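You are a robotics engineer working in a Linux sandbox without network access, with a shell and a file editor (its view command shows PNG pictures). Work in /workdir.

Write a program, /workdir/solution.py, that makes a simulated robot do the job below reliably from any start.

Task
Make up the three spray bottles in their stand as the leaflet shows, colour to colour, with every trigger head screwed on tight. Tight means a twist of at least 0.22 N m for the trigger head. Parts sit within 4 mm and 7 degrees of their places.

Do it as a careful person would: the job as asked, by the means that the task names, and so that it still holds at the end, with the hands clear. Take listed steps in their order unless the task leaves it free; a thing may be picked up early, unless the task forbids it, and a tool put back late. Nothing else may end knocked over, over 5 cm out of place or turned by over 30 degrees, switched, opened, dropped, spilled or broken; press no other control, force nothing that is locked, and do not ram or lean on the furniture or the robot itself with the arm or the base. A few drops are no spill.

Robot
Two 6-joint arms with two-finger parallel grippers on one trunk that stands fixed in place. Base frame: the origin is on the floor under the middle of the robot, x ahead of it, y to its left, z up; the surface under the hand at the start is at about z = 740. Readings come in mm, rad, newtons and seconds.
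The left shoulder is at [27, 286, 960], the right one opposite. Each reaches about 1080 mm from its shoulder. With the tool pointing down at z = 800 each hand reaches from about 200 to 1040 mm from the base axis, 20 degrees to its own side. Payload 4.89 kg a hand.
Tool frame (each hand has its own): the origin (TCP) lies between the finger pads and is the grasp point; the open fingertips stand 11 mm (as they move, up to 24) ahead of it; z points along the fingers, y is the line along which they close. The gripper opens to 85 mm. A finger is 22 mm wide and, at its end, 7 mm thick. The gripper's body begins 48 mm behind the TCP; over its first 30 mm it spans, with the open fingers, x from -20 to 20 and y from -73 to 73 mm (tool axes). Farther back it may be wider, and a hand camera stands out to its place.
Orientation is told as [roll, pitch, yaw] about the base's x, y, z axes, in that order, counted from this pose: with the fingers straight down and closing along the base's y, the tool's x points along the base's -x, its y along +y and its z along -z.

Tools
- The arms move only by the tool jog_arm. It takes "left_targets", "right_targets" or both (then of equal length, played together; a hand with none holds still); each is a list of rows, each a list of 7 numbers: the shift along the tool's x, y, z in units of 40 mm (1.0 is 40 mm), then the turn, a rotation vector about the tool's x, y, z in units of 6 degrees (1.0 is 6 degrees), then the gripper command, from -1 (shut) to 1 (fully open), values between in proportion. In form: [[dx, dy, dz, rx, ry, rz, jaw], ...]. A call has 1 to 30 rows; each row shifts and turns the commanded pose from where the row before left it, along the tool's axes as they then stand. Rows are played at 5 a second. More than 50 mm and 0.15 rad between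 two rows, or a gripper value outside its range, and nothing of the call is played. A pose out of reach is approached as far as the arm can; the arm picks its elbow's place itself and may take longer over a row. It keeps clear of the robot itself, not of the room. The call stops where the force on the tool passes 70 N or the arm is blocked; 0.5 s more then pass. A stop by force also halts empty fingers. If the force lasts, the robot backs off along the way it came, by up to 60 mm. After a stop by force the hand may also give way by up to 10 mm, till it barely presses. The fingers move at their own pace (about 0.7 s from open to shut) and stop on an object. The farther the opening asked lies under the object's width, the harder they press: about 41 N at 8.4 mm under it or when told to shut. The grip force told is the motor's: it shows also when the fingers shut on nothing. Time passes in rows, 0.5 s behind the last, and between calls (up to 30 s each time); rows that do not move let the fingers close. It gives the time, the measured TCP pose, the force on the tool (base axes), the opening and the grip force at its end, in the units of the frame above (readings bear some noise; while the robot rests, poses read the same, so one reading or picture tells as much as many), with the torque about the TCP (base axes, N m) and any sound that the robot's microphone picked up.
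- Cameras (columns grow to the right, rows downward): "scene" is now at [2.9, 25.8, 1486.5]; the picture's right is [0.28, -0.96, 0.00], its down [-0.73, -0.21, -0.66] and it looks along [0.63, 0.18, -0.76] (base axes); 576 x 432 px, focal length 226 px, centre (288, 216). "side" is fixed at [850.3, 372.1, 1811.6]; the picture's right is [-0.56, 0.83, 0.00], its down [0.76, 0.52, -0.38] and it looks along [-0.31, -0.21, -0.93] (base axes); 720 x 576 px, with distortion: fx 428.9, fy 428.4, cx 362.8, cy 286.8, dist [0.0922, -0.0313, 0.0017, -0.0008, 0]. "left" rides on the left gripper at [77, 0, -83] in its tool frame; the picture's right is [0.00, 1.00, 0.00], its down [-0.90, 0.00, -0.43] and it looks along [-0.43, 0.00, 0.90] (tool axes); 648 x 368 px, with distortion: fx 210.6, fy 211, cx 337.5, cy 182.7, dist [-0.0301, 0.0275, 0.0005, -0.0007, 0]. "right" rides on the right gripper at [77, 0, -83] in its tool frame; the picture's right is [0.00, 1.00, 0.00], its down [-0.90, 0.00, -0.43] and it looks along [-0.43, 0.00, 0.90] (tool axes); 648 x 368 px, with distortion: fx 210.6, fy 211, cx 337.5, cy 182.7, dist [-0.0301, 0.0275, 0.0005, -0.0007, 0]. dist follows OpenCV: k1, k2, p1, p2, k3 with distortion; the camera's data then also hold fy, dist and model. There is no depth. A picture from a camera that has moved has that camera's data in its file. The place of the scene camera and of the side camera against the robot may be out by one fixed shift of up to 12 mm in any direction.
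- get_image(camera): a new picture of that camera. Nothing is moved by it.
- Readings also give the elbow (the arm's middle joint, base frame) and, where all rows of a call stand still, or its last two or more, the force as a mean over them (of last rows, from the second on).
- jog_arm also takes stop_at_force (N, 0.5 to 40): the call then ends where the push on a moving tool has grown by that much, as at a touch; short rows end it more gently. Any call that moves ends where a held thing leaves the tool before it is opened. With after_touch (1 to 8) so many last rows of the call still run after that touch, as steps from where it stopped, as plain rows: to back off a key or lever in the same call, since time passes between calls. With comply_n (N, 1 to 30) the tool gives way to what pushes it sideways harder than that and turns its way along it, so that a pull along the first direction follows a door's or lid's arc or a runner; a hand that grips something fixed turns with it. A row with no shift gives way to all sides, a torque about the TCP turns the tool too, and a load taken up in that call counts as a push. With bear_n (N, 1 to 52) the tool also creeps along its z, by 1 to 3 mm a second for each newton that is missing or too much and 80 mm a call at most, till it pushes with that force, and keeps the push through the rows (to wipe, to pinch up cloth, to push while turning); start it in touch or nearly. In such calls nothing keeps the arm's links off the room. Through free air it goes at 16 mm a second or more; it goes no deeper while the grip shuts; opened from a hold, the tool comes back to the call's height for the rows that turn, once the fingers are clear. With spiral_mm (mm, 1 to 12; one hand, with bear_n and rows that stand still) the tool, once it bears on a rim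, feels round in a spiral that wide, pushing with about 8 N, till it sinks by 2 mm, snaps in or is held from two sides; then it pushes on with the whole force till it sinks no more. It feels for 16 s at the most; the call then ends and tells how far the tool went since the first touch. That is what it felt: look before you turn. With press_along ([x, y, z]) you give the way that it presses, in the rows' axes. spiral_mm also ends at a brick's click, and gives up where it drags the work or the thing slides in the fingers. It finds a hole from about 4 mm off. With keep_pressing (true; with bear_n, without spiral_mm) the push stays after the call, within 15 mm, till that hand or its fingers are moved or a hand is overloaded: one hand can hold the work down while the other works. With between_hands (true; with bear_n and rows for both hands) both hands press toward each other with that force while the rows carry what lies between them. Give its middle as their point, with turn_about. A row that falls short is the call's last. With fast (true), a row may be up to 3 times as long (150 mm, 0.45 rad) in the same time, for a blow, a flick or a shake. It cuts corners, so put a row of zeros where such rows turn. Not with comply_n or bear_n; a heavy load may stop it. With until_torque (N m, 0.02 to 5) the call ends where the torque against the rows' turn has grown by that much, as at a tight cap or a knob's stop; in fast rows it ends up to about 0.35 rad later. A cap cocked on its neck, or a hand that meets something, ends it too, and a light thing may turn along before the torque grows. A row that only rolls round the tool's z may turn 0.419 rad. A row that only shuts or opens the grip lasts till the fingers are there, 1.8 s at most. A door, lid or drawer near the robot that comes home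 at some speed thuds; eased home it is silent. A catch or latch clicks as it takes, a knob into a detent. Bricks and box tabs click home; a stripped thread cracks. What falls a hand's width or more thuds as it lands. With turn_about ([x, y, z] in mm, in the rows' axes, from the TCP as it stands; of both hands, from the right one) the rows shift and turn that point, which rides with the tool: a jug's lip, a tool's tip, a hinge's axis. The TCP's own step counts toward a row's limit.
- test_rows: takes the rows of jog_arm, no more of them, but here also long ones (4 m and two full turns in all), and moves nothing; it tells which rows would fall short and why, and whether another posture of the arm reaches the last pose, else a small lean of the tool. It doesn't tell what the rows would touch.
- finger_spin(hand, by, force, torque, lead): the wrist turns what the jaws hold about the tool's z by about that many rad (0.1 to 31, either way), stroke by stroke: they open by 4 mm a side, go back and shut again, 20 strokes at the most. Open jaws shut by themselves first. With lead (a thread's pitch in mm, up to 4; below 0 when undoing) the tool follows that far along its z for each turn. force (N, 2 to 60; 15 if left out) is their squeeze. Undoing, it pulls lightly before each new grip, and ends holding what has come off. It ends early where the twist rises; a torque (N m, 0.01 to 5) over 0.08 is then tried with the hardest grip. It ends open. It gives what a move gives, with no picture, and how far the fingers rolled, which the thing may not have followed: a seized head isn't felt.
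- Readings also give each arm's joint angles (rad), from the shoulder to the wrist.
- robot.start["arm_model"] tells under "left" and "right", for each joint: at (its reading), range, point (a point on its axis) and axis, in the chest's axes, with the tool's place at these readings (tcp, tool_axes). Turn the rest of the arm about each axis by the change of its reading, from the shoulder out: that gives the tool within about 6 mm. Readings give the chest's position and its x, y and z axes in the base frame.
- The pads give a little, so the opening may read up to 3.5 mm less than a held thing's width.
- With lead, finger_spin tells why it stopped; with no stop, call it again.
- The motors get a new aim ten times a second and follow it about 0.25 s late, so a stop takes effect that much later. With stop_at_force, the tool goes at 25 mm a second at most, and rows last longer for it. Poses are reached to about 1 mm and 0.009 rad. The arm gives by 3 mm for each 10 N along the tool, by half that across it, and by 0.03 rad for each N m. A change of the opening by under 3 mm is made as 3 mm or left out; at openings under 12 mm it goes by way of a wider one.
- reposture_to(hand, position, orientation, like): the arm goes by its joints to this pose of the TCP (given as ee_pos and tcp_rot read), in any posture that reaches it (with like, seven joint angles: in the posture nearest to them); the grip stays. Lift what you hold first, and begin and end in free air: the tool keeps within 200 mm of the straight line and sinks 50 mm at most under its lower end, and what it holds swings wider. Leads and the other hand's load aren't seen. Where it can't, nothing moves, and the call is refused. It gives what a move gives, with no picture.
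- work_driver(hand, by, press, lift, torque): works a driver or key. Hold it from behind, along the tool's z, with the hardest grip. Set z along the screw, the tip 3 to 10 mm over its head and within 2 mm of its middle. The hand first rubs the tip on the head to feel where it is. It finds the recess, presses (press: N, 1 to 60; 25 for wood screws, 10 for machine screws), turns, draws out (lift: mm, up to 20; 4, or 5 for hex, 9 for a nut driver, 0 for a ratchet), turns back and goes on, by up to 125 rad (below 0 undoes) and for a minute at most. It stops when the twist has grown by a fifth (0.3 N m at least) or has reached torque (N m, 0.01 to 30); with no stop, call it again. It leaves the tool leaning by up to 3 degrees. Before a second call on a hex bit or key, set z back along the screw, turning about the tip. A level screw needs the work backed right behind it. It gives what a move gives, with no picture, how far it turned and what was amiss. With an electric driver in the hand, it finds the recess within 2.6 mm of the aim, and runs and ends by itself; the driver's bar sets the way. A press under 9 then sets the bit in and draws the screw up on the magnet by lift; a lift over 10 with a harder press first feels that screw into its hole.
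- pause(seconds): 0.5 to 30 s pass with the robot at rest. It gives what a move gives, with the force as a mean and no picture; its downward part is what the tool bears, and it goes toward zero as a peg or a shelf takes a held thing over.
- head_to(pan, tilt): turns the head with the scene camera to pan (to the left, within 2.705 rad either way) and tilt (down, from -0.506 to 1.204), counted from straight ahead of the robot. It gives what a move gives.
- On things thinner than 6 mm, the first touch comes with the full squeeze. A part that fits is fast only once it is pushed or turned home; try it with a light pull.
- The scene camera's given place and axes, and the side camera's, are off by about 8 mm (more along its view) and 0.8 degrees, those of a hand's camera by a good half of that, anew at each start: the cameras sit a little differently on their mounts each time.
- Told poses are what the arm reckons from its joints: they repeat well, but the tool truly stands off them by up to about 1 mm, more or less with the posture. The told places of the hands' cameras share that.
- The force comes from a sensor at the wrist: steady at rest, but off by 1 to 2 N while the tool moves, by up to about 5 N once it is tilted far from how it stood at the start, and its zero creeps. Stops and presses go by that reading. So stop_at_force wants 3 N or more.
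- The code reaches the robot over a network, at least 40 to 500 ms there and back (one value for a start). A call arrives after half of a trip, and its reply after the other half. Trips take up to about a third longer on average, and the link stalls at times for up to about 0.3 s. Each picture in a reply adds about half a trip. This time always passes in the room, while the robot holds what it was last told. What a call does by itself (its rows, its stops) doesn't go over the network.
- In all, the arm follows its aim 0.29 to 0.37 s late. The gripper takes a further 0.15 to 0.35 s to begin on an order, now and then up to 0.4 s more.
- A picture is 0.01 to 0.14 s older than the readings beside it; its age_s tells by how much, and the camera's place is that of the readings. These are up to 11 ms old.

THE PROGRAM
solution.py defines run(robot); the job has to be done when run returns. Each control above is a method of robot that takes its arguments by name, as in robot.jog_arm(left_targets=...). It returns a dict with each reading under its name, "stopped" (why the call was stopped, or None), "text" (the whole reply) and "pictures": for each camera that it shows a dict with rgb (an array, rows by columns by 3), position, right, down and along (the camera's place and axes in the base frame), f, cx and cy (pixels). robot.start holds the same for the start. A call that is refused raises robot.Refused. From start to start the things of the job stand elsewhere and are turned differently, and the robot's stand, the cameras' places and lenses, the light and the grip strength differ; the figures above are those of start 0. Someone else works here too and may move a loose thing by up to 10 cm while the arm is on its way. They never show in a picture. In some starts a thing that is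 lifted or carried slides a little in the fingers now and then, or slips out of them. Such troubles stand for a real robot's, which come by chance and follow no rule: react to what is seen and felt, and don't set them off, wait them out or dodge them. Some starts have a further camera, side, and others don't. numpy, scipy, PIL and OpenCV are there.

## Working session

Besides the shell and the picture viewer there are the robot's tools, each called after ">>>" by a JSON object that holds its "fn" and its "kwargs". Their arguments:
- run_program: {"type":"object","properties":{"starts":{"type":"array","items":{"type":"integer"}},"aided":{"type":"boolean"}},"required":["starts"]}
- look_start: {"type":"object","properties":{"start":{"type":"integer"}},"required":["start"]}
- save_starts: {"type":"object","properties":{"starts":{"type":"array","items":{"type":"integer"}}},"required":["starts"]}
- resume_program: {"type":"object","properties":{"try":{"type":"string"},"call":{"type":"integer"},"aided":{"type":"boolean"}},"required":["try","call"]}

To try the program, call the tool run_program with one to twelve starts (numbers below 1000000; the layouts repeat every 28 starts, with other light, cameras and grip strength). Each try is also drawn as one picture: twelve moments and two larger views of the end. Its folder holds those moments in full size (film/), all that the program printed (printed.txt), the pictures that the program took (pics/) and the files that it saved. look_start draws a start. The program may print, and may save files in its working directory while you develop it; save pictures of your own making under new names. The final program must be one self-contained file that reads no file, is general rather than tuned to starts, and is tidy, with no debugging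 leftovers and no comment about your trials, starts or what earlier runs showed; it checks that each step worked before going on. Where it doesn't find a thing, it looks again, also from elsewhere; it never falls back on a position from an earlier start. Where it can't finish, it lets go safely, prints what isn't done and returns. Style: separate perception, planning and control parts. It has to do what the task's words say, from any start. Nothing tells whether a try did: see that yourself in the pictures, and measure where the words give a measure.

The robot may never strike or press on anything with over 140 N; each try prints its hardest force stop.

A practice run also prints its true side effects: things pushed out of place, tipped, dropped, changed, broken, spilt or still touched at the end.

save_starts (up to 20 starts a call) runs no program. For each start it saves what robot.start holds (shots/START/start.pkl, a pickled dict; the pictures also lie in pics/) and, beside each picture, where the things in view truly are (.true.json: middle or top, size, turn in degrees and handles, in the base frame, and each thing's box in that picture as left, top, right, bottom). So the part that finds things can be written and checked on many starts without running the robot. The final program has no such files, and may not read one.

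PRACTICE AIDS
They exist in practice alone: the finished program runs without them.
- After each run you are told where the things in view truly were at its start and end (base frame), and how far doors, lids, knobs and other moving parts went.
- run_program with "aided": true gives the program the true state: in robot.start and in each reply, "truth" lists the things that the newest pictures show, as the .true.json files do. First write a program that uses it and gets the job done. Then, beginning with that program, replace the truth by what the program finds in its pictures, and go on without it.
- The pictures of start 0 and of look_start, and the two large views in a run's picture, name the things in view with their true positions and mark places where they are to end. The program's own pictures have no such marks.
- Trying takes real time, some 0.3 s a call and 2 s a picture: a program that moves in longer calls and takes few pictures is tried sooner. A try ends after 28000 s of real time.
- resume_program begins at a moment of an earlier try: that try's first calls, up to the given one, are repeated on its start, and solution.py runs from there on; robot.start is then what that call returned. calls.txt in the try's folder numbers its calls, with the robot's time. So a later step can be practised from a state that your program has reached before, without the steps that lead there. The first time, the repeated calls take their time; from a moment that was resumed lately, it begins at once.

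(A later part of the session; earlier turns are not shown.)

>>> {"fn": "run_program", "kwargs": {"starts": [33,38,46,47,48,49,51,52], "aided": true}}

```text
start 33: the program ran to its end; ended at 1140 s after 706 calls; force stops 0; side effects: none; picture: runs/032_start33/film.png
truly, at the start (base frame, mm): bottle stand middle [509.0, 220.0, 763.0], turned -92.0 degrees; washroom refill bottle middle [435.0, 555.0, 834.0], turned -90.0 degrees; warning collar middle [276.0, 538.0, 751.0], turned -93.0 degrees; dip tube middle [343.0, -193.0, 835.0], turned -89.0 degrees; glass refill bottle middle [571.0, 471.0, 834.0], turned -32.0 degrees; warning collar middle [278.0, 420.0, 751.0], turned -162.0 degrees; dip tube middle [438.0, -190.0, 835.0], turned -89.0 degrees; counter refill bottle middle [364.0, 194.0, 826.0], turned 172.0 degrees; warning collar middle [271.0, 605.0, 750.0], turned -78.0 degrees; dip tube middle [533.0, -188.0, 835.0], turned -89.0 degrees; trigger head middle [633.0, -171.0, 757.0], turned -29.0 degrees; trigger head middle [295.0, -31.0, 762.0], turned 115.0 degrees; trigger head middle [436.0, -84.0, 782.0], turned -179.0 degrees; cistern block box middle [650.0, -280.0, 781.0], turned -96.0 degrees; cistern block box middle [560.0, -285.0, 781.0], turned -86.0 degrees; spray leaflet middle [734.0, 172.0, 873.0], turned -98.0 degrees
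truly, at the end (base frame, mm): bottle stand middle [508.0, 220.0, 763.0], turned -92.0 degrees; washroom refill bottle middle [513.0, 335.0, 839.0], turned -92.0 degrees; warning collar middle [504.0, 104.0, 899.0], turned -111.0 degrees; dip tube middle [508.0, 220.0, 854.0], turned -68.0 degrees; glass refill bottle middle [508.0, 220.0, 839.0], turned -94.0 degrees; warning collar middle [512.0, 335.0, 899.0], turned -103.0 degrees; dip tube middle [504.0, 104.0, 854.0], turned -66.0 degrees; counter refill bottle middle [504.0, 105.0, 839.0], turned 86.0 degrees; warning collar middle [508.0, 220.0, 899.0], turned -178.0 degrees; dip tube middle [512.0, 336.0, 854.0], turned -45.0 degrees; trigger head middle [496.0, 336.0, 940.0], turned -93.0 degrees; trigger head middle [506.0, 237.0, 946.0], turned -175.0 degrees; trigger head middle [487.0, 105.0, 940.0], turned -91.0 degrees; spray leaflet middle [734.0, 172.0, 873.0], turned -98.0 degrees; bottle board middle [435.0, 510.0, 748.0], turned -90.0 degrees; bleach ticket middle [486.0, 822.0, 771.0], turned -90.0 degrees
truly, parts that move: yellow display tray left inner wall turns from 90 (shut) to 0 (open) degrees: 0 at the start, 0 to 0 on the way, 0 at the end; yellow display tray left front ear turns from 90 (shut) to 0 (open) degrees: 0 at the start, 0 to 0 on the way, 0 at the end; yellow display tray left back ear turns from 90 (shut) to 0 (open) degrees: 0 at the start, 0 to 0 on the way, 0 at the end; yellow display tray front wall turns from 90 (shut) to 0 (open) degrees: 0 at the start, 0 to 0 on the way, 0 at the end; yellow display tray right front ear turns from 90 (shut) to 0 (open) degrees: 0 at the start, 0 to 0 on the way, 0 at the end
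706 blue head: no place to look from; trying again
706 blue head: no place to look from; trying again
706 blue head: no place to look from; trying again
706 blue head: no place to look from; trying again
706 blue head: no place to look from; trying again
706 blue head: no place to look from; trying again
706 blue head: no place to look from; trying again
706 blue head: no place to look from; trying again
706 blue head: no place to look from; trying again
706 blue head: no place to look from; trying again
706 Giving up: the heads could not all be fitted
706 Not done: blue head
calls 706 robot s 1140 real s 1817

start 38: the program ran to its end; ended at 1680 s after 807 calls; force stops 0; side effects: none; picture: runs/032_start38/film.png
truly, at the start (base frame, mm): bottle stand middle [590.0, 151.0, 763.0], turned -99.0 degrees; washroom refill bottle middle [584.0, 429.0, 834.0], turned -166.0 degrees; warning collar middle [466.0, 253.0, 745.0], turned -140.0 degrees; dip tube middle [415.0, -213.0, 835.0], turned -91.0 degrees; glass refill bottle middle [816.0, 430.0, 772.0], turned -97.0 degrees; warning collar middle [352.0, 352.0, 745.0], turned 47.0 degrees; dip tube middle [510.0, -214.0, 835.0], turned -91.0 degrees; counter refill bottle middle [474.0, 607.0, 826.0], turned -48.0 degrees; warning collar middle [469.0, 351.0, 751.0], turned 51.0 degrees; dip tube middle [605.0, -215.0, 835.0], turned -91.0 degrees; trigger head middle [421.0, 126.0, 757.0], turned 48.0 degrees; trigger head middle [360.0, -114.0, 762.0], turned 176.0 degrees; trigger head middle [522.0, -109.0, 782.0], turned -86.0 degrees; cistern block box middle [660.0, -335.0, 781.0], turned -86.0 degrees; cistern block box middle [750.0, -330.0, 781.0], turned -96.0 degrees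; yellow display tray left inner wall middle [705.0, -430.0, 741.0], turned to 0.0 degrees (shut 90.0, open 0.0)
truly, at the end (base frame, mm): bottle stand middle [590.0, 151.0, 763.0], turned -99.0 degrees; washroom refill bottle middle [606.0, 265.0, 839.0], turned -99.0 degrees; warning collar middle [573.0, 37.0, 899.0], turned -156.0 degrees; dip tube middle [607.0, 264.0, 854.0], turned -39.0 degrees; glass refill bottle middle [589.0, 151.0, 839.0], turned -100.0 degrees; warning collar middle [606.0, 264.0, 899.0], turned 12.0 degrees; dip tube middle [589.0, 151.0, 854.0], turned -65.0 degrees; counter refill bottle middle [572.0, 37.0, 839.0], turned -100.0 degrees; warning collar middle [589.0, 151.0, 899.0], turned 43.0 degrees; dip tube middle [572.0, 38.0, 854.0], turned -61.0 degrees; trigger head middle [590.0, 267.0, 940.0], turned -99.0 degrees; trigger head middle [573.0, 154.0, 940.0], turned -99.0 degrees; trigger head middle [556.0, 39.0, 940.0], turned -98.0 degrees; bleach ticket middle [586.0, 772.0, 771.0], turned -90.0 degrees; bathroom cleaner ticket middle [586.0, 868.0, 771.0], turned -90.0 degrees
truly, parts that move: yellow display tray left inner wall turns from 90 (shut) to 0 (open) degrees: 0 at the start, 0 to 0 on the way, 0 at the end; yellow display tray left front ear turns from 90 (shut) to 0 (open) degrees: 0 at the start, 0 to 0 on the way, 0 at the end; yellow display tray front wall turns from 90 (shut) to 0 (open) degrees: 0 at the start, 0 to 0 on the way, 0 at the end
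807 All three bottles are made up.
calls 807 robot s 1679 real s 2413

start 46: the program ran to its end; ended at 1756 s after 860 calls; force stops 0; side effects: none; picture: runs/032_start46/film.png
truly, at the start (base frame, mm): bottle stand middle [484.0, 121.0, 763.0], turned -97.0 degrees; washroom refill bottle middle [435.0, 455.0, 834.0], turned -90.0 degrees; warning collar middle [263.0, 558.0, 745.0], turned -47.0 degrees; dip tube middle [325.0, -249.0, 835.0], turned -91.0 degrees; glass refill bottle middle [300.0, 242.0, 826.0], turned 144.0 degrees; warning collar middle [273.0, 469.0, 751.0], turned -81.0 degrees; dip tube middle [420.0, -250.0, 835.0], turned -91.0 degrees; counter refill bottle middle [277.0, 137.0, 826.0], turned 51.0 degrees; warning collar middle [303.0, 386.0, 753.0], turned 23.0 degrees; dip tube middle [515.0, -251.0, 835.0], turned -91.0 degrees; trigger head middle [400.0, -326.0, 760.0], turned -31.0 degrees; trigger head middle [318.0, -98.0, 764.0], turned -22.0 degrees; trigger head middle [466.0, -202.0, 765.0], turned -180.0 degrees; cistern block box middle [560.0, -385.0, 781.0], turned -86.0 degrees; cistern block box middle [650.0, -380.0, 781.0], turned -96.0 degrees; spray leaflet middle [758.0, 118.0, 873.0], turned -83.0 degrees
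truly, at the end (base frame, mm): bottle stand middle [484.0, 121.0, 763.0], turned -97.0 degrees; washroom refill bottle middle [498.0, 234.0, 839.0], turned -98.0 degrees; warning collar middle [470.0, 6.0, 899.0], turned 165.0 degrees; dip tube middle [498.0, 235.0, 854.0], turned -42.0 degrees; glass refill bottle middle [484.0, 120.0, 839.0], turned 82.0 degrees; warning collar middle [485.0, 120.0, 899.0], turned -69.0 degrees; dip tube middle [484.0, 121.0, 854.0], turned -58.0 degrees; counter refill bottle middle [469.0, 6.0, 839.0], turned 81.0 degrees; warning collar middle [499.0, 234.0, 899.0], turned 7.0 degrees; dip tube middle [469.0, 6.0, 854.0], turned -79.0 degrees; trigger head middle [482.0, 236.0, 940.0], turned -98.0 degrees; trigger head middle [468.0, 122.0, 940.0], turned -97.0 degrees; trigger head middle [453.0, 8.0, 940.0], turned -97.0 degrees; bleach ticket middle [486.0, 722.0, 771.0], turned -90.0 degrees; bathroom cleaner ticket middle [486.0, 818.0, 771.0], turned -90.0 degrees; small floor cleaner bottle middle [616.0, 740.0, 829.0], turned -100.0 degrees
truly, parts that move: yellow display tray left inner wall turns from 90 (shut) to 0 (open) degrees: 0 at the start, 0 to 0 on the way, 0 at the end; yellow display tray front wall turns from 90 (shut) to 0 (open) degrees: 0 at the start, 0 to 0 on the way, 0 at the end; yellow display tray right front ear turns from 90 (shut) to 0 (open) degrees: 0 at the start, 0 to 0 on the way, 0 at the end; yellow display tray left front ear turns from 90 (shut) to 0 (open) degrees: 0 at the start, 0 to 0 on the way, 0 at the end
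282 collar: it slipped out of the fingers; trying again
860 All three bottles are made up.
calls 860 robot s 1756 real s 2441

start 47: the program ran to its end; ended at 1508 s after 785 calls; force stops 0; side effects: none; picture: runs/032_start47/film.png
truly, at the start (base frame, mm): bottle stand middle [615.0, 67.0, 763.0], turned -91.0 degrees; washroom refill bottle middle [585.0, 405.0, 834.0], turned -90.0 degrees; warning collar middle [497.0, -14.0, 745.0], turned 172.0 degrees; dip tube middle [490.0, -300.0, 835.0], turned -90.0 degrees; glass refill bottle middle [845.0, 321.0, 826.0], turned -99.0 degrees; warning collar middle [719.0, 209.0, 745.0], turned 97.0 degrees; dip tube middle [585.0, -300.0, 835.0], turned -90.0 degrees; counter refill bottle middle [470.0, 138.0, 826.0], turned -166.0 degrees; warning collar middle [425.0, 284.0, 751.0], turned 118.0 degrees; dip tube middle [680.0, -300.0, 835.0], turned -90.0 degrees; trigger head middle [665.0, -158.0, 765.0], turned -74.0 degrees; trigger head middle [574.0, -372.0, 760.0], turned -90.0 degrees; trigger head middle [585.0, -193.0, 782.0], turned -180.0 degrees; cistern block box middle [710.0, -435.0, 781.0], turned -86.0 degrees; bottle board middle [585.0, 360.0, 748.0], turned -90.0 degrees; spray leaflet middle [879.0, 27.0, 873.0], turned -85.0 degrees
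truly, at the end (base frame, mm): bottle stand middle [615.0, 67.0, 763.0], turned -91.0 degrees; washroom refill bottle middle [618.0, 182.0, 839.0], turned -91.0 degrees; warning collar middle [614.0, -48.0, 899.0], turned -179.0 degrees; dip tube middle [619.0, 182.0, 854.0], turned -47.0 degrees; glass refill bottle middle [616.0, 67.0, 839.0], turned -92.0 degrees; warning collar middle [618.0, 182.0, 899.0], turned 80.0 degrees; dip tube middle [613.0, -49.0, 854.0], turned -74.0 degrees; counter refill bottle middle [613.0, -49.0, 839.0], turned 89.0 degrees; warning collar middle [615.0, 68.0, 899.0], turned 103.0 degrees; dip tube middle [616.0, 68.0, 854.0], turned -58.0 degrees; trigger head middle [602.0, 183.0, 940.0], turned -91.0 degrees; trigger head middle [599.0, 67.0, 940.0], turned -90.0 degrees; trigger head middle [597.0, -48.0, 940.0], turned -92.0 degrees
truly, parts that move: yellow display tray left front ear turns from 90 (shut) to 0 (open) degrees: 0 at the start, 0 to 0 on the way, 0 at the end
785 All three bottles are made up.
calls 785 robot s 1508 real s 2236

start 48: the program ran to its end; ended at 1657 s after 857 calls; force stops 0; side effects: none; picture: runs/032_start48/film.png
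truly, at the start (base frame, mm): bottle stand middle [525.0, 264.0, 763.0], turned -82.0 degrees; washroom refill bottle middle [479.0, 602.0, 834.0], turned -91.0 degrees; warning collar middle [342.0, 332.0, 745.0], turned 154.0 degrees; dip tube middle [390.0, -100.0, 835.0], turned -90.0 degrees; glass refill bottle middle [788.0, 643.0, 762.0], turned -152.0 degrees; warning collar middle [560.0, 685.0, 745.0], turned 177.0 degrees; dip tube middle [485.0, -100.0, 835.0], turned -90.0 degrees; counter refill bottle middle [496.0, 784.0, 762.0], turned -178.0 degrees; warning collar middle [382.0, 247.0, 745.0], turned -157.0 degrees; dip tube middle [580.0, -100.0, 835.0], turned -90.0 degrees; trigger head middle [443.0, -166.0, 761.0], turned -101.0 degrees; trigger head middle [387.0, 118.0, 757.0], turned 15.0 degrees; trigger head middle [485.0, 6.0, 782.0], turned 180.0 degrees; cistern block box middle [610.0, -235.0, 781.0], turned -86.0 degrees; spray leaflet middle [797.0, 212.0, 873.0], turned -88.0 degrees; cistern block box middle [700.0, -230.0, 781.0], turned -96.0 degrees
truly, at the end (base frame, mm): bottle stand middle [525.0, 264.0, 763.0], turned -82.0 degrees; washroom refill bottle middle [510.0, 377.0, 839.0], turned -83.0 degrees; warning collar middle [541.0, 150.0, 899.0], turned 151.0 degrees; dip tube middle [510.0, 376.0, 854.0], turned -36.0 degrees; glass refill bottle middle [526.0, 264.0, 839.0], turned 97.0 degrees; warning collar middle [526.0, 265.0, 899.0], turned 129.0 degrees; dip tube middle [526.0, 265.0, 854.0], turned -56.0 degrees; counter refill bottle middle [541.0, 150.0, 839.0], turned 96.0 degrees; warning collar middle [511.0, 377.0, 899.0], turned -118.0 degrees; dip tube middle [541.0, 150.0, 854.0], turned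 -67.0 degrees; trigger head middle [494.0, 375.0, 940.0], turned -82.0 degrees; trigger head middle [509.0, 262.0, 940.0], turned -82.0 degrees; trigger head middle [524.0, 148.0, 940.0], turned -82.0 degrees; bleach ticket middle [536.0, 872.0, 771.0], turned -90.0 degrees; cistern block box middle [560.0, -825.0, 781.0], turned -87.0 degrees; toilet cleaner ticket middle [584.0, 872.0, 771.0], turned -90.0 degrees
truly, parts that move: yellow display tray left front ear turns from 90 (shut) to 0 (open) degrees: 0 at the start, 0 to 0 on the way, 0 at the end; yellow display tray left inner wall turns from 90 (shut) to 0 (open) degrees: 0 at the start, 0 to 0 on the way, 0 at the end; yellow display tray left wall top turns from 90 (shut) to 0 (open) degrees: 0 at the start, 0 to 0 on the way, 0 at the end; yellow display tray right front ear turns from 90 (shut) to 0 (open) degrees: 0 at the start, 0 to 0 on the way, 0 at the end; yellow display tray right outer wall turns from 90 (shut) to 0 (open) degrees: 0 at the start, 0 to 0 on the way, 0 at the end; yellow display tray back wall turns from 90 (shut) to 0 (open) degrees: 0 at the start, 0 to 0 on the way, 0 at the end
857 All three bottles are made up.
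calls 857 robot s 1656 real s 2413

start 49: the program ran to its end; ended at 1609 s after 993 calls; force stops 0; side effects: none; picture: runs/032_start49/film.png
truly, at the start (base frame, mm): bottle stand middle [498.0, 197.0, 763.0], turned -95.0 degrees; washroom refill bottle middle [485.0, 555.0, 834.0], turned -90.0 degrees; warning collar middle [290.0, 372.0, 745.0], turned -21.0 degrees; dip tube middle [392.0, -153.0, 835.0], turned -90.0 degrees; glass refill bottle middle [355.0, 281.0, 826.0], turned 122.0 degrees; warning collar middle [384.0, 405.0, 752.0], turned -71.0 degrees; dip tube middle [487.0, -152.0, 835.0], turned -90.0 degrees; counter refill bottle middle [318.0, 651.0, 826.0], turned 113.0 degrees; warning collar middle [645.0, 488.0, 751.0], turned -169.0 degrees; dip tube middle [582.0, -152.0, 835.0], turned -90.0 degrees; trigger head middle [325.0, 28.0, 758.0], turned 100.0 degrees; trigger head middle [334.0, 141.0, 757.0], turned -40.0 degrees; trigger head middle [529.0, -74.0, 765.0], turned 20.0 degrees; cistern block box middle [610.0, -285.0, 781.0], turned -86.0 degrees; cistern block box middle [700.0, -280.0, 781.0], turned -96.0 degrees; spray leaflet middle [793.0, 208.0, 873.0], turned -84.0 degrees
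truly, at the end (base frame, mm): bottle stand middle [498.0, 197.0, 763.0], turned -95.0 degrees; washroom refill bottle middle [509.0, 311.0, 839.0], turned -97.0 degrees; warning collar middle [508.0, 310.0, 899.0], turned -36.0 degrees; dip tube middle [488.0, 81.0, 854.0], turned -60.0 degrees; glass refill bottle middle [497.0, 196.0, 839.0], turned 83.0 degrees; warning collar middle [497.0, 196.0, 899.0], turned -78.0 degrees; dip tube middle [497.0, 196.0, 854.0], turned -69.0 degrees; counter refill bottle middle [487.0, 82.0, 839.0], turned 86.0 degrees; warning collar middle [488.0, 81.0, 899.0], turned -97.0 degrees; dip tube middle [508.0, 311.0, 854.0], turned -57.0 degrees; trigger head middle [492.0, 312.0, 940.0], turned -96.0 degrees; trigger head middle [481.0, 198.0, 940.0], turned -95.0 degrees; trigger head middle [554.0, -72.0, 781.0], turned 20.0 degrees; bleach ticket middle [536.0, 822.0, 771.0], turned -90.0 degrees; toilet cleaner ticket middle [584.0, 822.0, 771.0], turned -90.0 degrees; bathroom cleaner ticket middle [536.0, 918.0, 771.0], turned -90.0 degrees
truly, parts that move: yellow display tray left inner wall turns from 90 (shut) to 0 (open) degrees: 0 at the start, 0 to 0 on the way, 0 at the end; yellow display tray left front ear turns from 90 (shut) to 0 (open) degrees: 0 at the start, 0 to 0 on the way, 0 at the end; yellow display tray right front ear turns from 90 (shut) to 0 (open) degrees: 0 at the start, 0 to 0 on the way, 0 at the end; yellow display tray front wall turns from 90 (shut) to 0 (open) degrees: 0 at the start, 0 to 0 on the way, 0 at the end; yellow display tray left back ear turns from 90 (shut) to 0 (open) degrees: 0 at the start, 0 to 0 on the way, 0 at the end
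245 collar: it slipped out of the fingers; trying again
796 green head: it slipped out of the fingers; trying again
991 Giving up: the green head is nowhere to be seen
993 Not done: green head
calls 993 robot s 1609 real s 2292

start 51: the program ran to its end; ended at 1338 s after 905 calls; force stops 0; side effects: none; picture: runs/032_start51/film.png
truly, at the start (base frame, mm): bottle stand middle [643.0, 198.0, 763.0], turned -92.0 degrees; washroom refill bottle middle [584.0, 556.0, 834.0], turned -92.0 degrees; warning collar middle [484.0, 425.0, 753.0], turned -22.0 degrees; dip tube middle [529.0, -193.0, 835.0], turned -88.0 degrees; glass refill bottle middle [870.0, 545.0, 772.0], turned 84.0 degrees; warning collar middle [487.0, 250.0, 745.0], turned 111.0 degrees; dip tube middle [624.0, -189.0, 835.0], turned -88.0 degrees; counter refill bottle middle [494.0, 343.0, 826.0], turned -80.0 degrees; warning collar middle [703.0, 423.0, 753.0], turned -76.0 degrees; dip tube middle [719.0, -185.0, 835.0], turned -88.0 degrees; trigger head middle [738.0, -125.0, 764.0], turned -22.0 degrees; trigger head middle [500.0, 111.0, 757.0], turned 121.0 degrees; trigger head middle [620.0, -83.0, 782.0], turned -178.0 degrees; cistern block box middle [710.0, -285.0, 781.0], turned -86.0 degrees; trigger board middle [622.0, -129.0, 764.0], turned -88.0 degrees; yellow display tray left front ear middle [661.0, -439.0, 741.0], turned to 0.0 degrees (shut 90.0, open 0.0)
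truly, at the end (base frame, mm): bottle stand middle [643.0, 198.0, 763.0], turned -92.0 degrees; washroom refill bottle middle [557.0, 309.0, 784.0], turned -107.0 degrees; warning collar middle [484.0, 425.0, 753.0], turned -13.0 degrees; dip tube middle [529.0, -193.0, 835.0], turned -88.0 degrees; glass refill bottle middle [643.0, 197.0, 839.0], turned 87.0 degrees; warning collar middle [637.0, 83.0, 899.0], turned 94.0 degrees; dip tube middle [624.0, -189.0, 835.0], turned -88.0 degrees; counter refill bottle middle [638.0, 84.0, 839.0], turned -91.0 degrees; warning collar middle [642.0, 197.0, 899.0], turned -111.0 degrees; dip tube middle [719.0, -185.0, 835.0], turned -88.0 degrees; trigger head middle [738.0, -125.0, 764.0], turned -22.0 degrees; trigger head middle [500.0, 111.0, 757.0], turned 121.0 degrees; trigger head middle [620.0, -83.0, 782.0], turned -178.0 degrees
truly, parts that move: yellow display tray left front ear turns from 90 (shut) to 0 (open) degrees: 0 at the start, 0 to 0 on the way, 0 at the end; yellow display tray left inner wall turns from 90 (shut) to 0 (open) degrees: 0 at the start, 0 to 0 on the way, 0 at the end
401 collar: the stand can't be made out; trying again
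456 collar: the stand can't be made out; trying again
511 collar: the stand can't be made out; trying again
567 collar: the stand can't be made out; trying again
622 collar: the stand can't be made out; trying again
676 collar: the stand can't be made out; trying again
732 collar: the stand can't be made out; trying again
787 collar: the stand can't be made out; trying again
841 collar: the stand can't be made out; trying again
895 collar: the stand can't be made out; trying again
903 Giving up: the collars could not all be fitted
905 Not done: red head, blue head, green head, collar, tube, tube, tube
calls 905 robot s 1338 real s 1825

start 52: the program ran to its end; ended at 1443 s after 855 calls; force stops 0; side effects: none; picture: runs/032_start52/film.png
truly, at the start (base frame, mm): bottle stand middle [460.0, 210.0, 763.0], turned -90.0 degrees; washroom refill bottle middle [422.0, 549.0, 834.0], turned -89.0 degrees; warning collar middle [282.0, 436.0, 753.0], turned 6.0 degrees; dip tube middle [346.0, -175.0, 835.0], turned -93.0 degrees; glass refill bottle middle [653.0, 451.0, 826.0], turned -111.0 degrees; warning collar middle [364.0, 151.0, 745.0], turned -146.0 degrees; dip tube middle [441.0, -180.0, 835.0], turned -93.0 degrees; counter refill bottle middle [708.0, 627.0, 762.0], turned -97.0 degrees; warning collar middle [336.0, 290.0, 745.0], turned 12.0 degrees; dip tube middle [536.0, -185.0, 835.0], turned -93.0 degrees; trigger head middle [574.0, -11.0, 760.0], turned 94.0 degrees; trigger head middle [304.0, 15.0, 757.0], turned -171.0 degrees; trigger head middle [438.0, -126.0, 765.0], turned -72.0 degrees; cistern block box middle [560.0, -285.0, 781.0], turned -86.0 degrees; spray leaflet middle [726.0, 164.0, 873.0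], turned -93.0 degrees; cistern block box middle [650.0, -280.0, 781.0], turned -96.0 degrees
truly, at the end (base frame, mm): bottle stand middle [460.0, 210.0, 763.0], turned -90.0 degrees; washroom refill bottle middle [459.0, 325.0, 839.0], turned -91.0 degrees; warning collar middle [459.0, 211.0, 899.0], turned -32.0 degrees; dip tube middle [460.0, 211.0, 854.0], turned -46.0 degrees; glass refill bottle middle [460.0, 211.0, 839.0], turned -91.0 degrees; warning collar middle [459.0, 324.0, 899.0], turned -121.0 degrees; dip tube middle [459.0, 325.0, 854.0], turned -32.0 degrees; counter refill bottle middle [460.0, 95.0, 839.0], turned -90.0 degrees; warning collar middle [461.0, 95.0, 899.0], turned 0.0 degrees; dip tube middle [460.0, 95.0, 854.0], turned -65.0 degrees; trigger head middle [443.0, 325.0, 940.0], turned -90.0 degrees; trigger head middle [443.0, 211.0, 940.0], turned -90.0 degrees; trigger head middle [443.0, 96.0, 940.0], turned -91.0 degrees; bleach ticket middle [486.0, 822.0, 771.0], turned -90.0 degrees; toilet cleaner ticket middle [534.0, 822.0, 771.0], turned -90.0 degrees; small floor cleaner bottle middle [616.0, 840.0, 829.0], turned -100.0 degrees
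truly, parts that move: yellow display tray left inner wall turns from 90 (shut) to 0 (open) degrees: 0 at the start, 0 to 0 on the way, 0 at the end; yellow display tray left front ear turns from 90 (shut) to 0 (open) degrees: 0 at the start, 0 to 0 on the way, 0 at the end; yellow display tray left back ear turns from 90 (shut) to 0 (open) degrees: 0 at the start, 0 to 0 on the way, 0 at the end; yellow display tray right front ear turns from 90 (shut) to 0 (open) degrees: 0 at the start, 0 to 0 on the way, 0 at the end; yellow display tray front wall turns from 90 (shut) to 0 (open) degrees: 0 at the start, 0 to 0 on the way, 0 at the end
742 green head: the hand met something; trying again
855 All three bottles are made up.
calls 855 robot s 1443 real s 2174
```

```bash
cd /workdir; awk '$1>=640' runs/032_start33/dbg.txt | grep -v "twist\|still\|stopped in row" | cut -c1-175 | head -40; echo; awk '$1>=760' runs/032_start49/dbg.txt | grep -v "twist\|stopped in row" | cut -c1-175 | head -50
```

```text
662 1073  sits True 0.60 [497.7 335.8 940.5] y-93 t0 err [ 1.7 -0.2  0.5] (y-93 t0)
662 1073 SCREWED red head turned 740.6 True [497.7 335.8 940.5] y-93 t0 err [ 1.7 -0.2  0.5] (y-93 t0)
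662 1073 CK blue head
672 1086 close blue head True 0.61 [296.  -30.6 763.3] y-67 t104 err [1.  0.4 1.3] (y115 t105)
673 1086 PICK blue head right g2 L62 cost 3.4 -> blue bottle 
691 1116  seat blue bottle True 0.49 [508.8 222.  839.5] y-93 t0 err [-0.2  2.   0.5] (y-91 t0)
699 1124  frame 0.19 [0. 0. 0.] sight [ 0.12 -0.96 -0.27] y [-0.11  0.99  0.  ]
699 1124  held 0.44 0.62 (22 fits) d [-0.7 -0.8  1.4] [-3.   3.6 -2.3] [ 508.8  236.4 1013.6] y-170 t4 err [ 0.8  0.4 -0.4] (y-170 t4)
702 1135  put o 34.8 rel target [-0.4 -0.6 -0.9]
706 1140  sits True 0.37 [507.6 237.4 946.6] y-175 t0 err [1.6 0.4 0.6] (y-175 t0)
706 1140 CK blue head
706 1140 !! blue head: no place to look from; trying again
706 1140 CK blue head
706 1140 !! blue head: no place to look from; trying again
706 1140 CK blue head
706 1140 !! blue head: no place to look from; trying again
706 1140 CK blue head
706 1140 !! blue head: no place to look from; trying again
706 1140 CK blue head
706 1140 !! blue head: no place to look from; trying again
706 1140 CK blue head
706 1140 !! blue head: no place to look from; trying again
706 1140 CK blue head
706 1140 !! blue head: no place to look from; trying again
706 1140 CK blue head
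706 1140 !! blue head: no place to look from; trying again
706 1140 CK blue head
706 1140 !! blue head: no place to look from; trying again
706 1140 CK blue head
706 1140 !! blue head: no place to look from; trying again
706 1140 !! Giving up: the heads could not all be fitted
706 1140 !! Not done: blue head

771 1314  sits True 0.66 [482.6 197.3 937.1] y-95 t0 err [ 1.6 -0.7 -2.9] (y-95 t0)
771 1314 SCREWED blue head turned 739.8 True [482.6 197.3 937.1] y-95 t0 err [ 1.6 -0.7 -2.9] (y-95 t0)
771 1314 CK green head
779 1322 close green head True 0.63 [529.6 -74.7 762.3] y-165 t90 err [ 0.6 -0.7 -2.7] (y20 t94)
780 1322 PICK green head left g2 L62 cost 3.9 -> green bottle 
784 1331  still True 0.41 0.61 [529.  -75.  763.4] y-162 t94 err [ 0.  -1.  -1.6] (y20 t94)
787 1337  still True 0.54 0.58 [529.  -75.1 763.3] y-161 t94 err [-0.  -1.1 -1.7] (y20 t94)
790 1342  still True 0.41 0.54 [528.9 -75.1 763.2] y-161 t94 err [-0.1 -1.1 -1.8] (y20 t94)
796 1350 !! green head: it slipped out of the fingers; trying again
796 1350 FIND green head [522. -69. 922.]
804 1357 take_in missing ['green head'] 40978
811 1368 take_in missing ['green head'] 41544
821 1384 take_in missing [] 42906
838 1408 take_in missing ['green head'] 44106
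845 1415 take_in missing ['green head'] 46292
853 1424 take_in missing [] 46769
872 1452 take_in missing ['green head'] 46965
880 1462 take_in missing [] 48035
895 1477 take_in missing ['green head'] 51944
902 1486 take_in missing ['green head'] 52601
909 1493 take_in missing ['green head'] 53409
918 1506 take_in missing ['green head'] 55278
929 1523 take_in missing ['green head'] 58286
938 1536 take_in missing ['green head'] 58411
946 1547 take_in missing ['green head'] 61836
953 1555 take_in missing ['green head'] 62923
960 1564 take_in missing ['green head'] 63400
968 1574 take_in missing ['green head'] 64125
976 1584 take_in missing ['green head'] 65052
983 1592 take_in missing ['green head'] 67613
991 1602 take_in missing ['green head'] 68567
991 1602 !! Giving up: the green head is nowhere to be seen
993 1609 !! Not done: green head
```

```bash
cd /workdir; awk '$1<=460' runs/032_start51/dbg.txt | grep -v "twist\|still\|stopped in row" | cut -c1-175 | head -90
```

```text
106 106 take_in missing [] 31938
114 145 marks ['red', 'blue', 'green'] 1.5
124 162 marks ['red', 'blue', 'green'] 5.5
124 162 stand {'red': -115.0, 'blue': 0.0, 'green': 115.0} [642.6 197.7 762.8] y-92 t0 err [-0.4 -0.3 -0.2] (y-92 t0)
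124 162 CK red bottle
134 177 close red bottle True 0.77 0.76 [583.4 556.2 830.5] y87 t0 err [-0.6  0.2 -3.5] (y-92 t0)
135 177 PICK red bottle left g0 L0 cost 0.2 -> stand 
152 204  held 0.41 0.64 (19 fits) d [ 0.7  0.  -2.3] [ 0.1 -0.5 -0.5] [646.9 312.5 908.7] y88 t0 err [0.9 0.5 0.7] (y-92 t0)
152 204  seat stand True 0.86 [642.7 197.6 762.6] y-92 t0 err [-0.3 -0.4 -0.4] (y-92 t0)
154 211  put o 24.3 rel target [-0.2 -0.1  0.8]
157 214  sits True 0.65 [647.4 312.6 838.8] y88 t0 err [ 0.4  0.6 -0.2] (y-92 t0)
157 214 CK green bottle
165 222 close green bottle True 0.76 0.66 [493.6 343.3 826. ] y101 t0 err [-0.4  0.3  0. ] (y-80 t0)
166 222 PICK green bottle left g0 L0 cost 0.3 -> stand 
183 252  held 0.56 0.72 (19 fits) d [-0.1  0.2  2.4] [ 0.2  0.1 -0.1] [637.9  82.2 903.2] y87 t0 err [-0.1  0.2 -1.8] (y-92 t0)
183 252  seat stand True 0.82 [642.3 197.6 762.4] y-92 t0 err [-0.7 -0.4 -0.6] (y-92 t0)
185 259  put o 25.3 rel target [-0.   1.8 -1.7]
188 262  sits True 0.69 [637.8  82.8 838.8] y88 t0 err [-0.2 -1.2 -0.2] (y-91 t0)
188 262 CK blue bottle
197 274 close blue bottle True 0.77 [868.9 544.2 773.5] y-9 t91 err [-1.1 -0.8  1.5] (y84 t91)
198 274 PICK blue bottle left g4 L120 cost 13.9 -> [745. 218.] 
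213 308  held 0.37 0.71 (19 fits) d [0.  0.1 0.7] [0.  3.4 0. ] [758.5 133.3 824.2] y-90 t95 err [0.5 0.3 0.2] (y-23 t95)
215 314  put o 41.9 rel target [ 0.9  1.1 -2.2]
217 317 CK blue bottle
226 334 close blue bottle True 0.73 [759.6 134.5 774.3] y-88 t91 err [-0.4  0.5  2.3] (y4 t91)
226 334 PICK blue bottle right g0 L45 cost 3.6 -> [780.  28.] 
243 376  held 0.40 0.47 (19 fits) d [-0.   0.1 -0.1] [-0.1 -0.  -0. ] [779.7  27.6 881.2] y-40 t0 err [-1.3  0.6  0.2] (y141 t1)
245 382  put o 24.3 rel target [ 0.4 -0.3  0.2]
247 385 CK blue bottle
255 393 close blue bottle True 0.74 0.69 [781.4  26.6 826. ] y-39 t0 err [-0.6  0.6  0. ] (y141 t0)
256 393 PICK blue bottle right g0 L0 cost 0.2 -> stand 
274 428  held 0.30 0.54 (19 fits) d [ 0.5  0.3 -2.2] [-0.1  0.6  0.5] [642.5 196.3 908.4] y-93 t1 err [-0.5  0.3  1.4] (y88 t1)
274 428  seat stand True 0.58 [642.7 198.  762.4] y-92 t0 err [-0.3 -0.  -0.6] (y-92 t0)
276 435  put o 24.3 rel target [-0.   0.4  1.7]
279 438  sits True 0.54 [642.7 198.1 838.7] y-92 t0 err [-0.3 -0.9 -0.3] (y89 t0)
279 438 CK collar
287 463 close collar True 0.78 0.77 [486.  250.8 745.8] y-3 t0 err [-1.   0.8  0.8] (y111 t0)
288 463 PICK collar right g0 L0 cost 0.1 -> green bottle 
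305 490  held 0.74 0.79 (11 fits) d [0.4 0.2 0.2] [-0. -0. -0.] [638.1  82.8 948.7] y-17 t0 err [0.1 0.8 0.7] (y94 t0)
305 490  seat green bottle True 0.56 [637.8  84.  838.6] y89 t0 err [-0.2  0.  -0.4] (y-91 t0)
307 497  put o 42.4 rel target [-0.6 -0.1  0.6]
310 500  sits True 0.56 [637.8  84.  898.6] y-16 t0 err [ 0.8  1.  -0.4] (y94 t0)
310 500 CK collar
322 524 close collar True 0.75 0.75 [703.  423.5 752.6] y-4 t0 err [-0.   0.5 -0.4] (y-76 t0)
323 524 PICK collar left g0 L0 cost 0.1 -> blue bottle 
340 550  held 0.80 0.81 (11 fits) d [-0.2  0.1 -0.2] [ 0. -0. -0.] [642.8 198.5 949. ] y-32 t0 err [ 0.8 -0.5 -2. ] (y-105 t1)
340 550  seat blue bottle True 0.58 [641.7 199.  838.7] y-91 t0 err [-1.3  0.  -0.3] (y89 t0)
342 556  put o 42.9 rel target [ 0.7  0.2 -1.2]
345 559  sits True 0.74 [641.6 199.1 898.7] y-31 t0 err [-0.4  0.1 -0.3] (y-105 t0)
345 559 CK collar
353 569 close collar True 0.78 0.78 [483.9 425.3 751.4] y-2 t0 err [-0.1  0.3 -1.6] (y-22 t0)
354 569 PICK collar left g0 L0 cost 0.2 -> red bottle 
372 601  held 0.63 0.86 (11 fits) d [-0.4 -0.   3.6] [-0.1 -0.5 -0. ] [646.6 313.9 944.8] y-17 t0 err [-0.4 -0.1 -1.2] (y-33 t1)
372 601  seat red bottle True 0.58 [646.8 311.6 838.3] y89 t0 err [-0.2 -0.4 -0.7] (y-92 t0)
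380 610  held 0.71 0.75 (11 fits) d [ 0.  0. -0.] [-0.   0.1  0. ] [647.2 311.1 948.4] y-16 t0 err [-0.8  0.1 -1.6] (y-32 t0)
380 610  seat red bottle False 0.06 [646.8 311.6 838.3] y89 t0 err [ -1.2 -11.4 -32.7] (y-93 t8)
387 615 close stand False 0.41 0.42 (20 fits) [642.7 198.  762.4] y-92 t0 err [-0.3 -0.  -0.6] (y-92 t0)
394 625 close stand False 0.39 0.39 (14 fits) [642.7 198.  762.4] y-92 t0 err [-0.3 -0.  -0.6] (y-92 t0)
401 631 close stand False 0.38 0.38 (14 fits) [642.7 198.  762.4] y-92 t0 err [-0.3 -0.  -0.6] (y-92 t0)
401 631 !! collar: the stand can't be made out; trying again
405 640  held 0.06 0.89 (11 fits) d [ 0.4 -0.   3.7] [-0.  -0.3 -0. ] [483.9 424.2 785.6] y-4 t0 err [-0.1 -0.8 -0.4] (y-18 t1)
407 646  put o 38.7 rel target [ 0.   0.5 -0.1]
409 648 CK collar
417 658 close collar True 0.65 0.61 [483.4 425.5 751.1] y-4 t0 err [-0.6 -0.5 -1.9] (y-19 t0)
418 658 PICK collar left g0 L0 cost 0.2 -> red bottle 
435 691  held 0.78 0.82 (11 fits) d [0.4 0.1 0.5] [-0.   0.1 -0. ] [647.1 312.5 948.4] y-17 t1 err [ 0.1 -0.5 -0.6] (y-32 t1)
435 691  seat red bottle False 0.03 [646.8 311.6 838.3] y89 t0 err [89.8  2.6 54.3] (y-107 t111)
442 697 close stand False 0.38 0.38 (15 fits) [642.7 198.  762.4] y-92 t0 err [-0.3 -0.  -0.6] (y-92 t0)
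449 703 close stand False 0.38 0.38 (15 fits) [642.7 198.  762.4] y-92 t0 err [-0.3 -0.  -0.6] (y-92 t0)
456 710 close stand False 0.38 0.38 (14 fits) [642.7 198.  762.4] y-92 t0 err [-0.3 -0.  -0.6] (y-92 t0)
456 710 !! collar: the stand can't be made out; trying again
459 715  held 0.03 0.82 (11 fits) d [ 0.  -0.1  3.8] [-0.   0.4 -0. ] [483.8 425.2 784.9] y-5 t0 err [-0.2 -0.8 -0.1] (y-20 t1)
```

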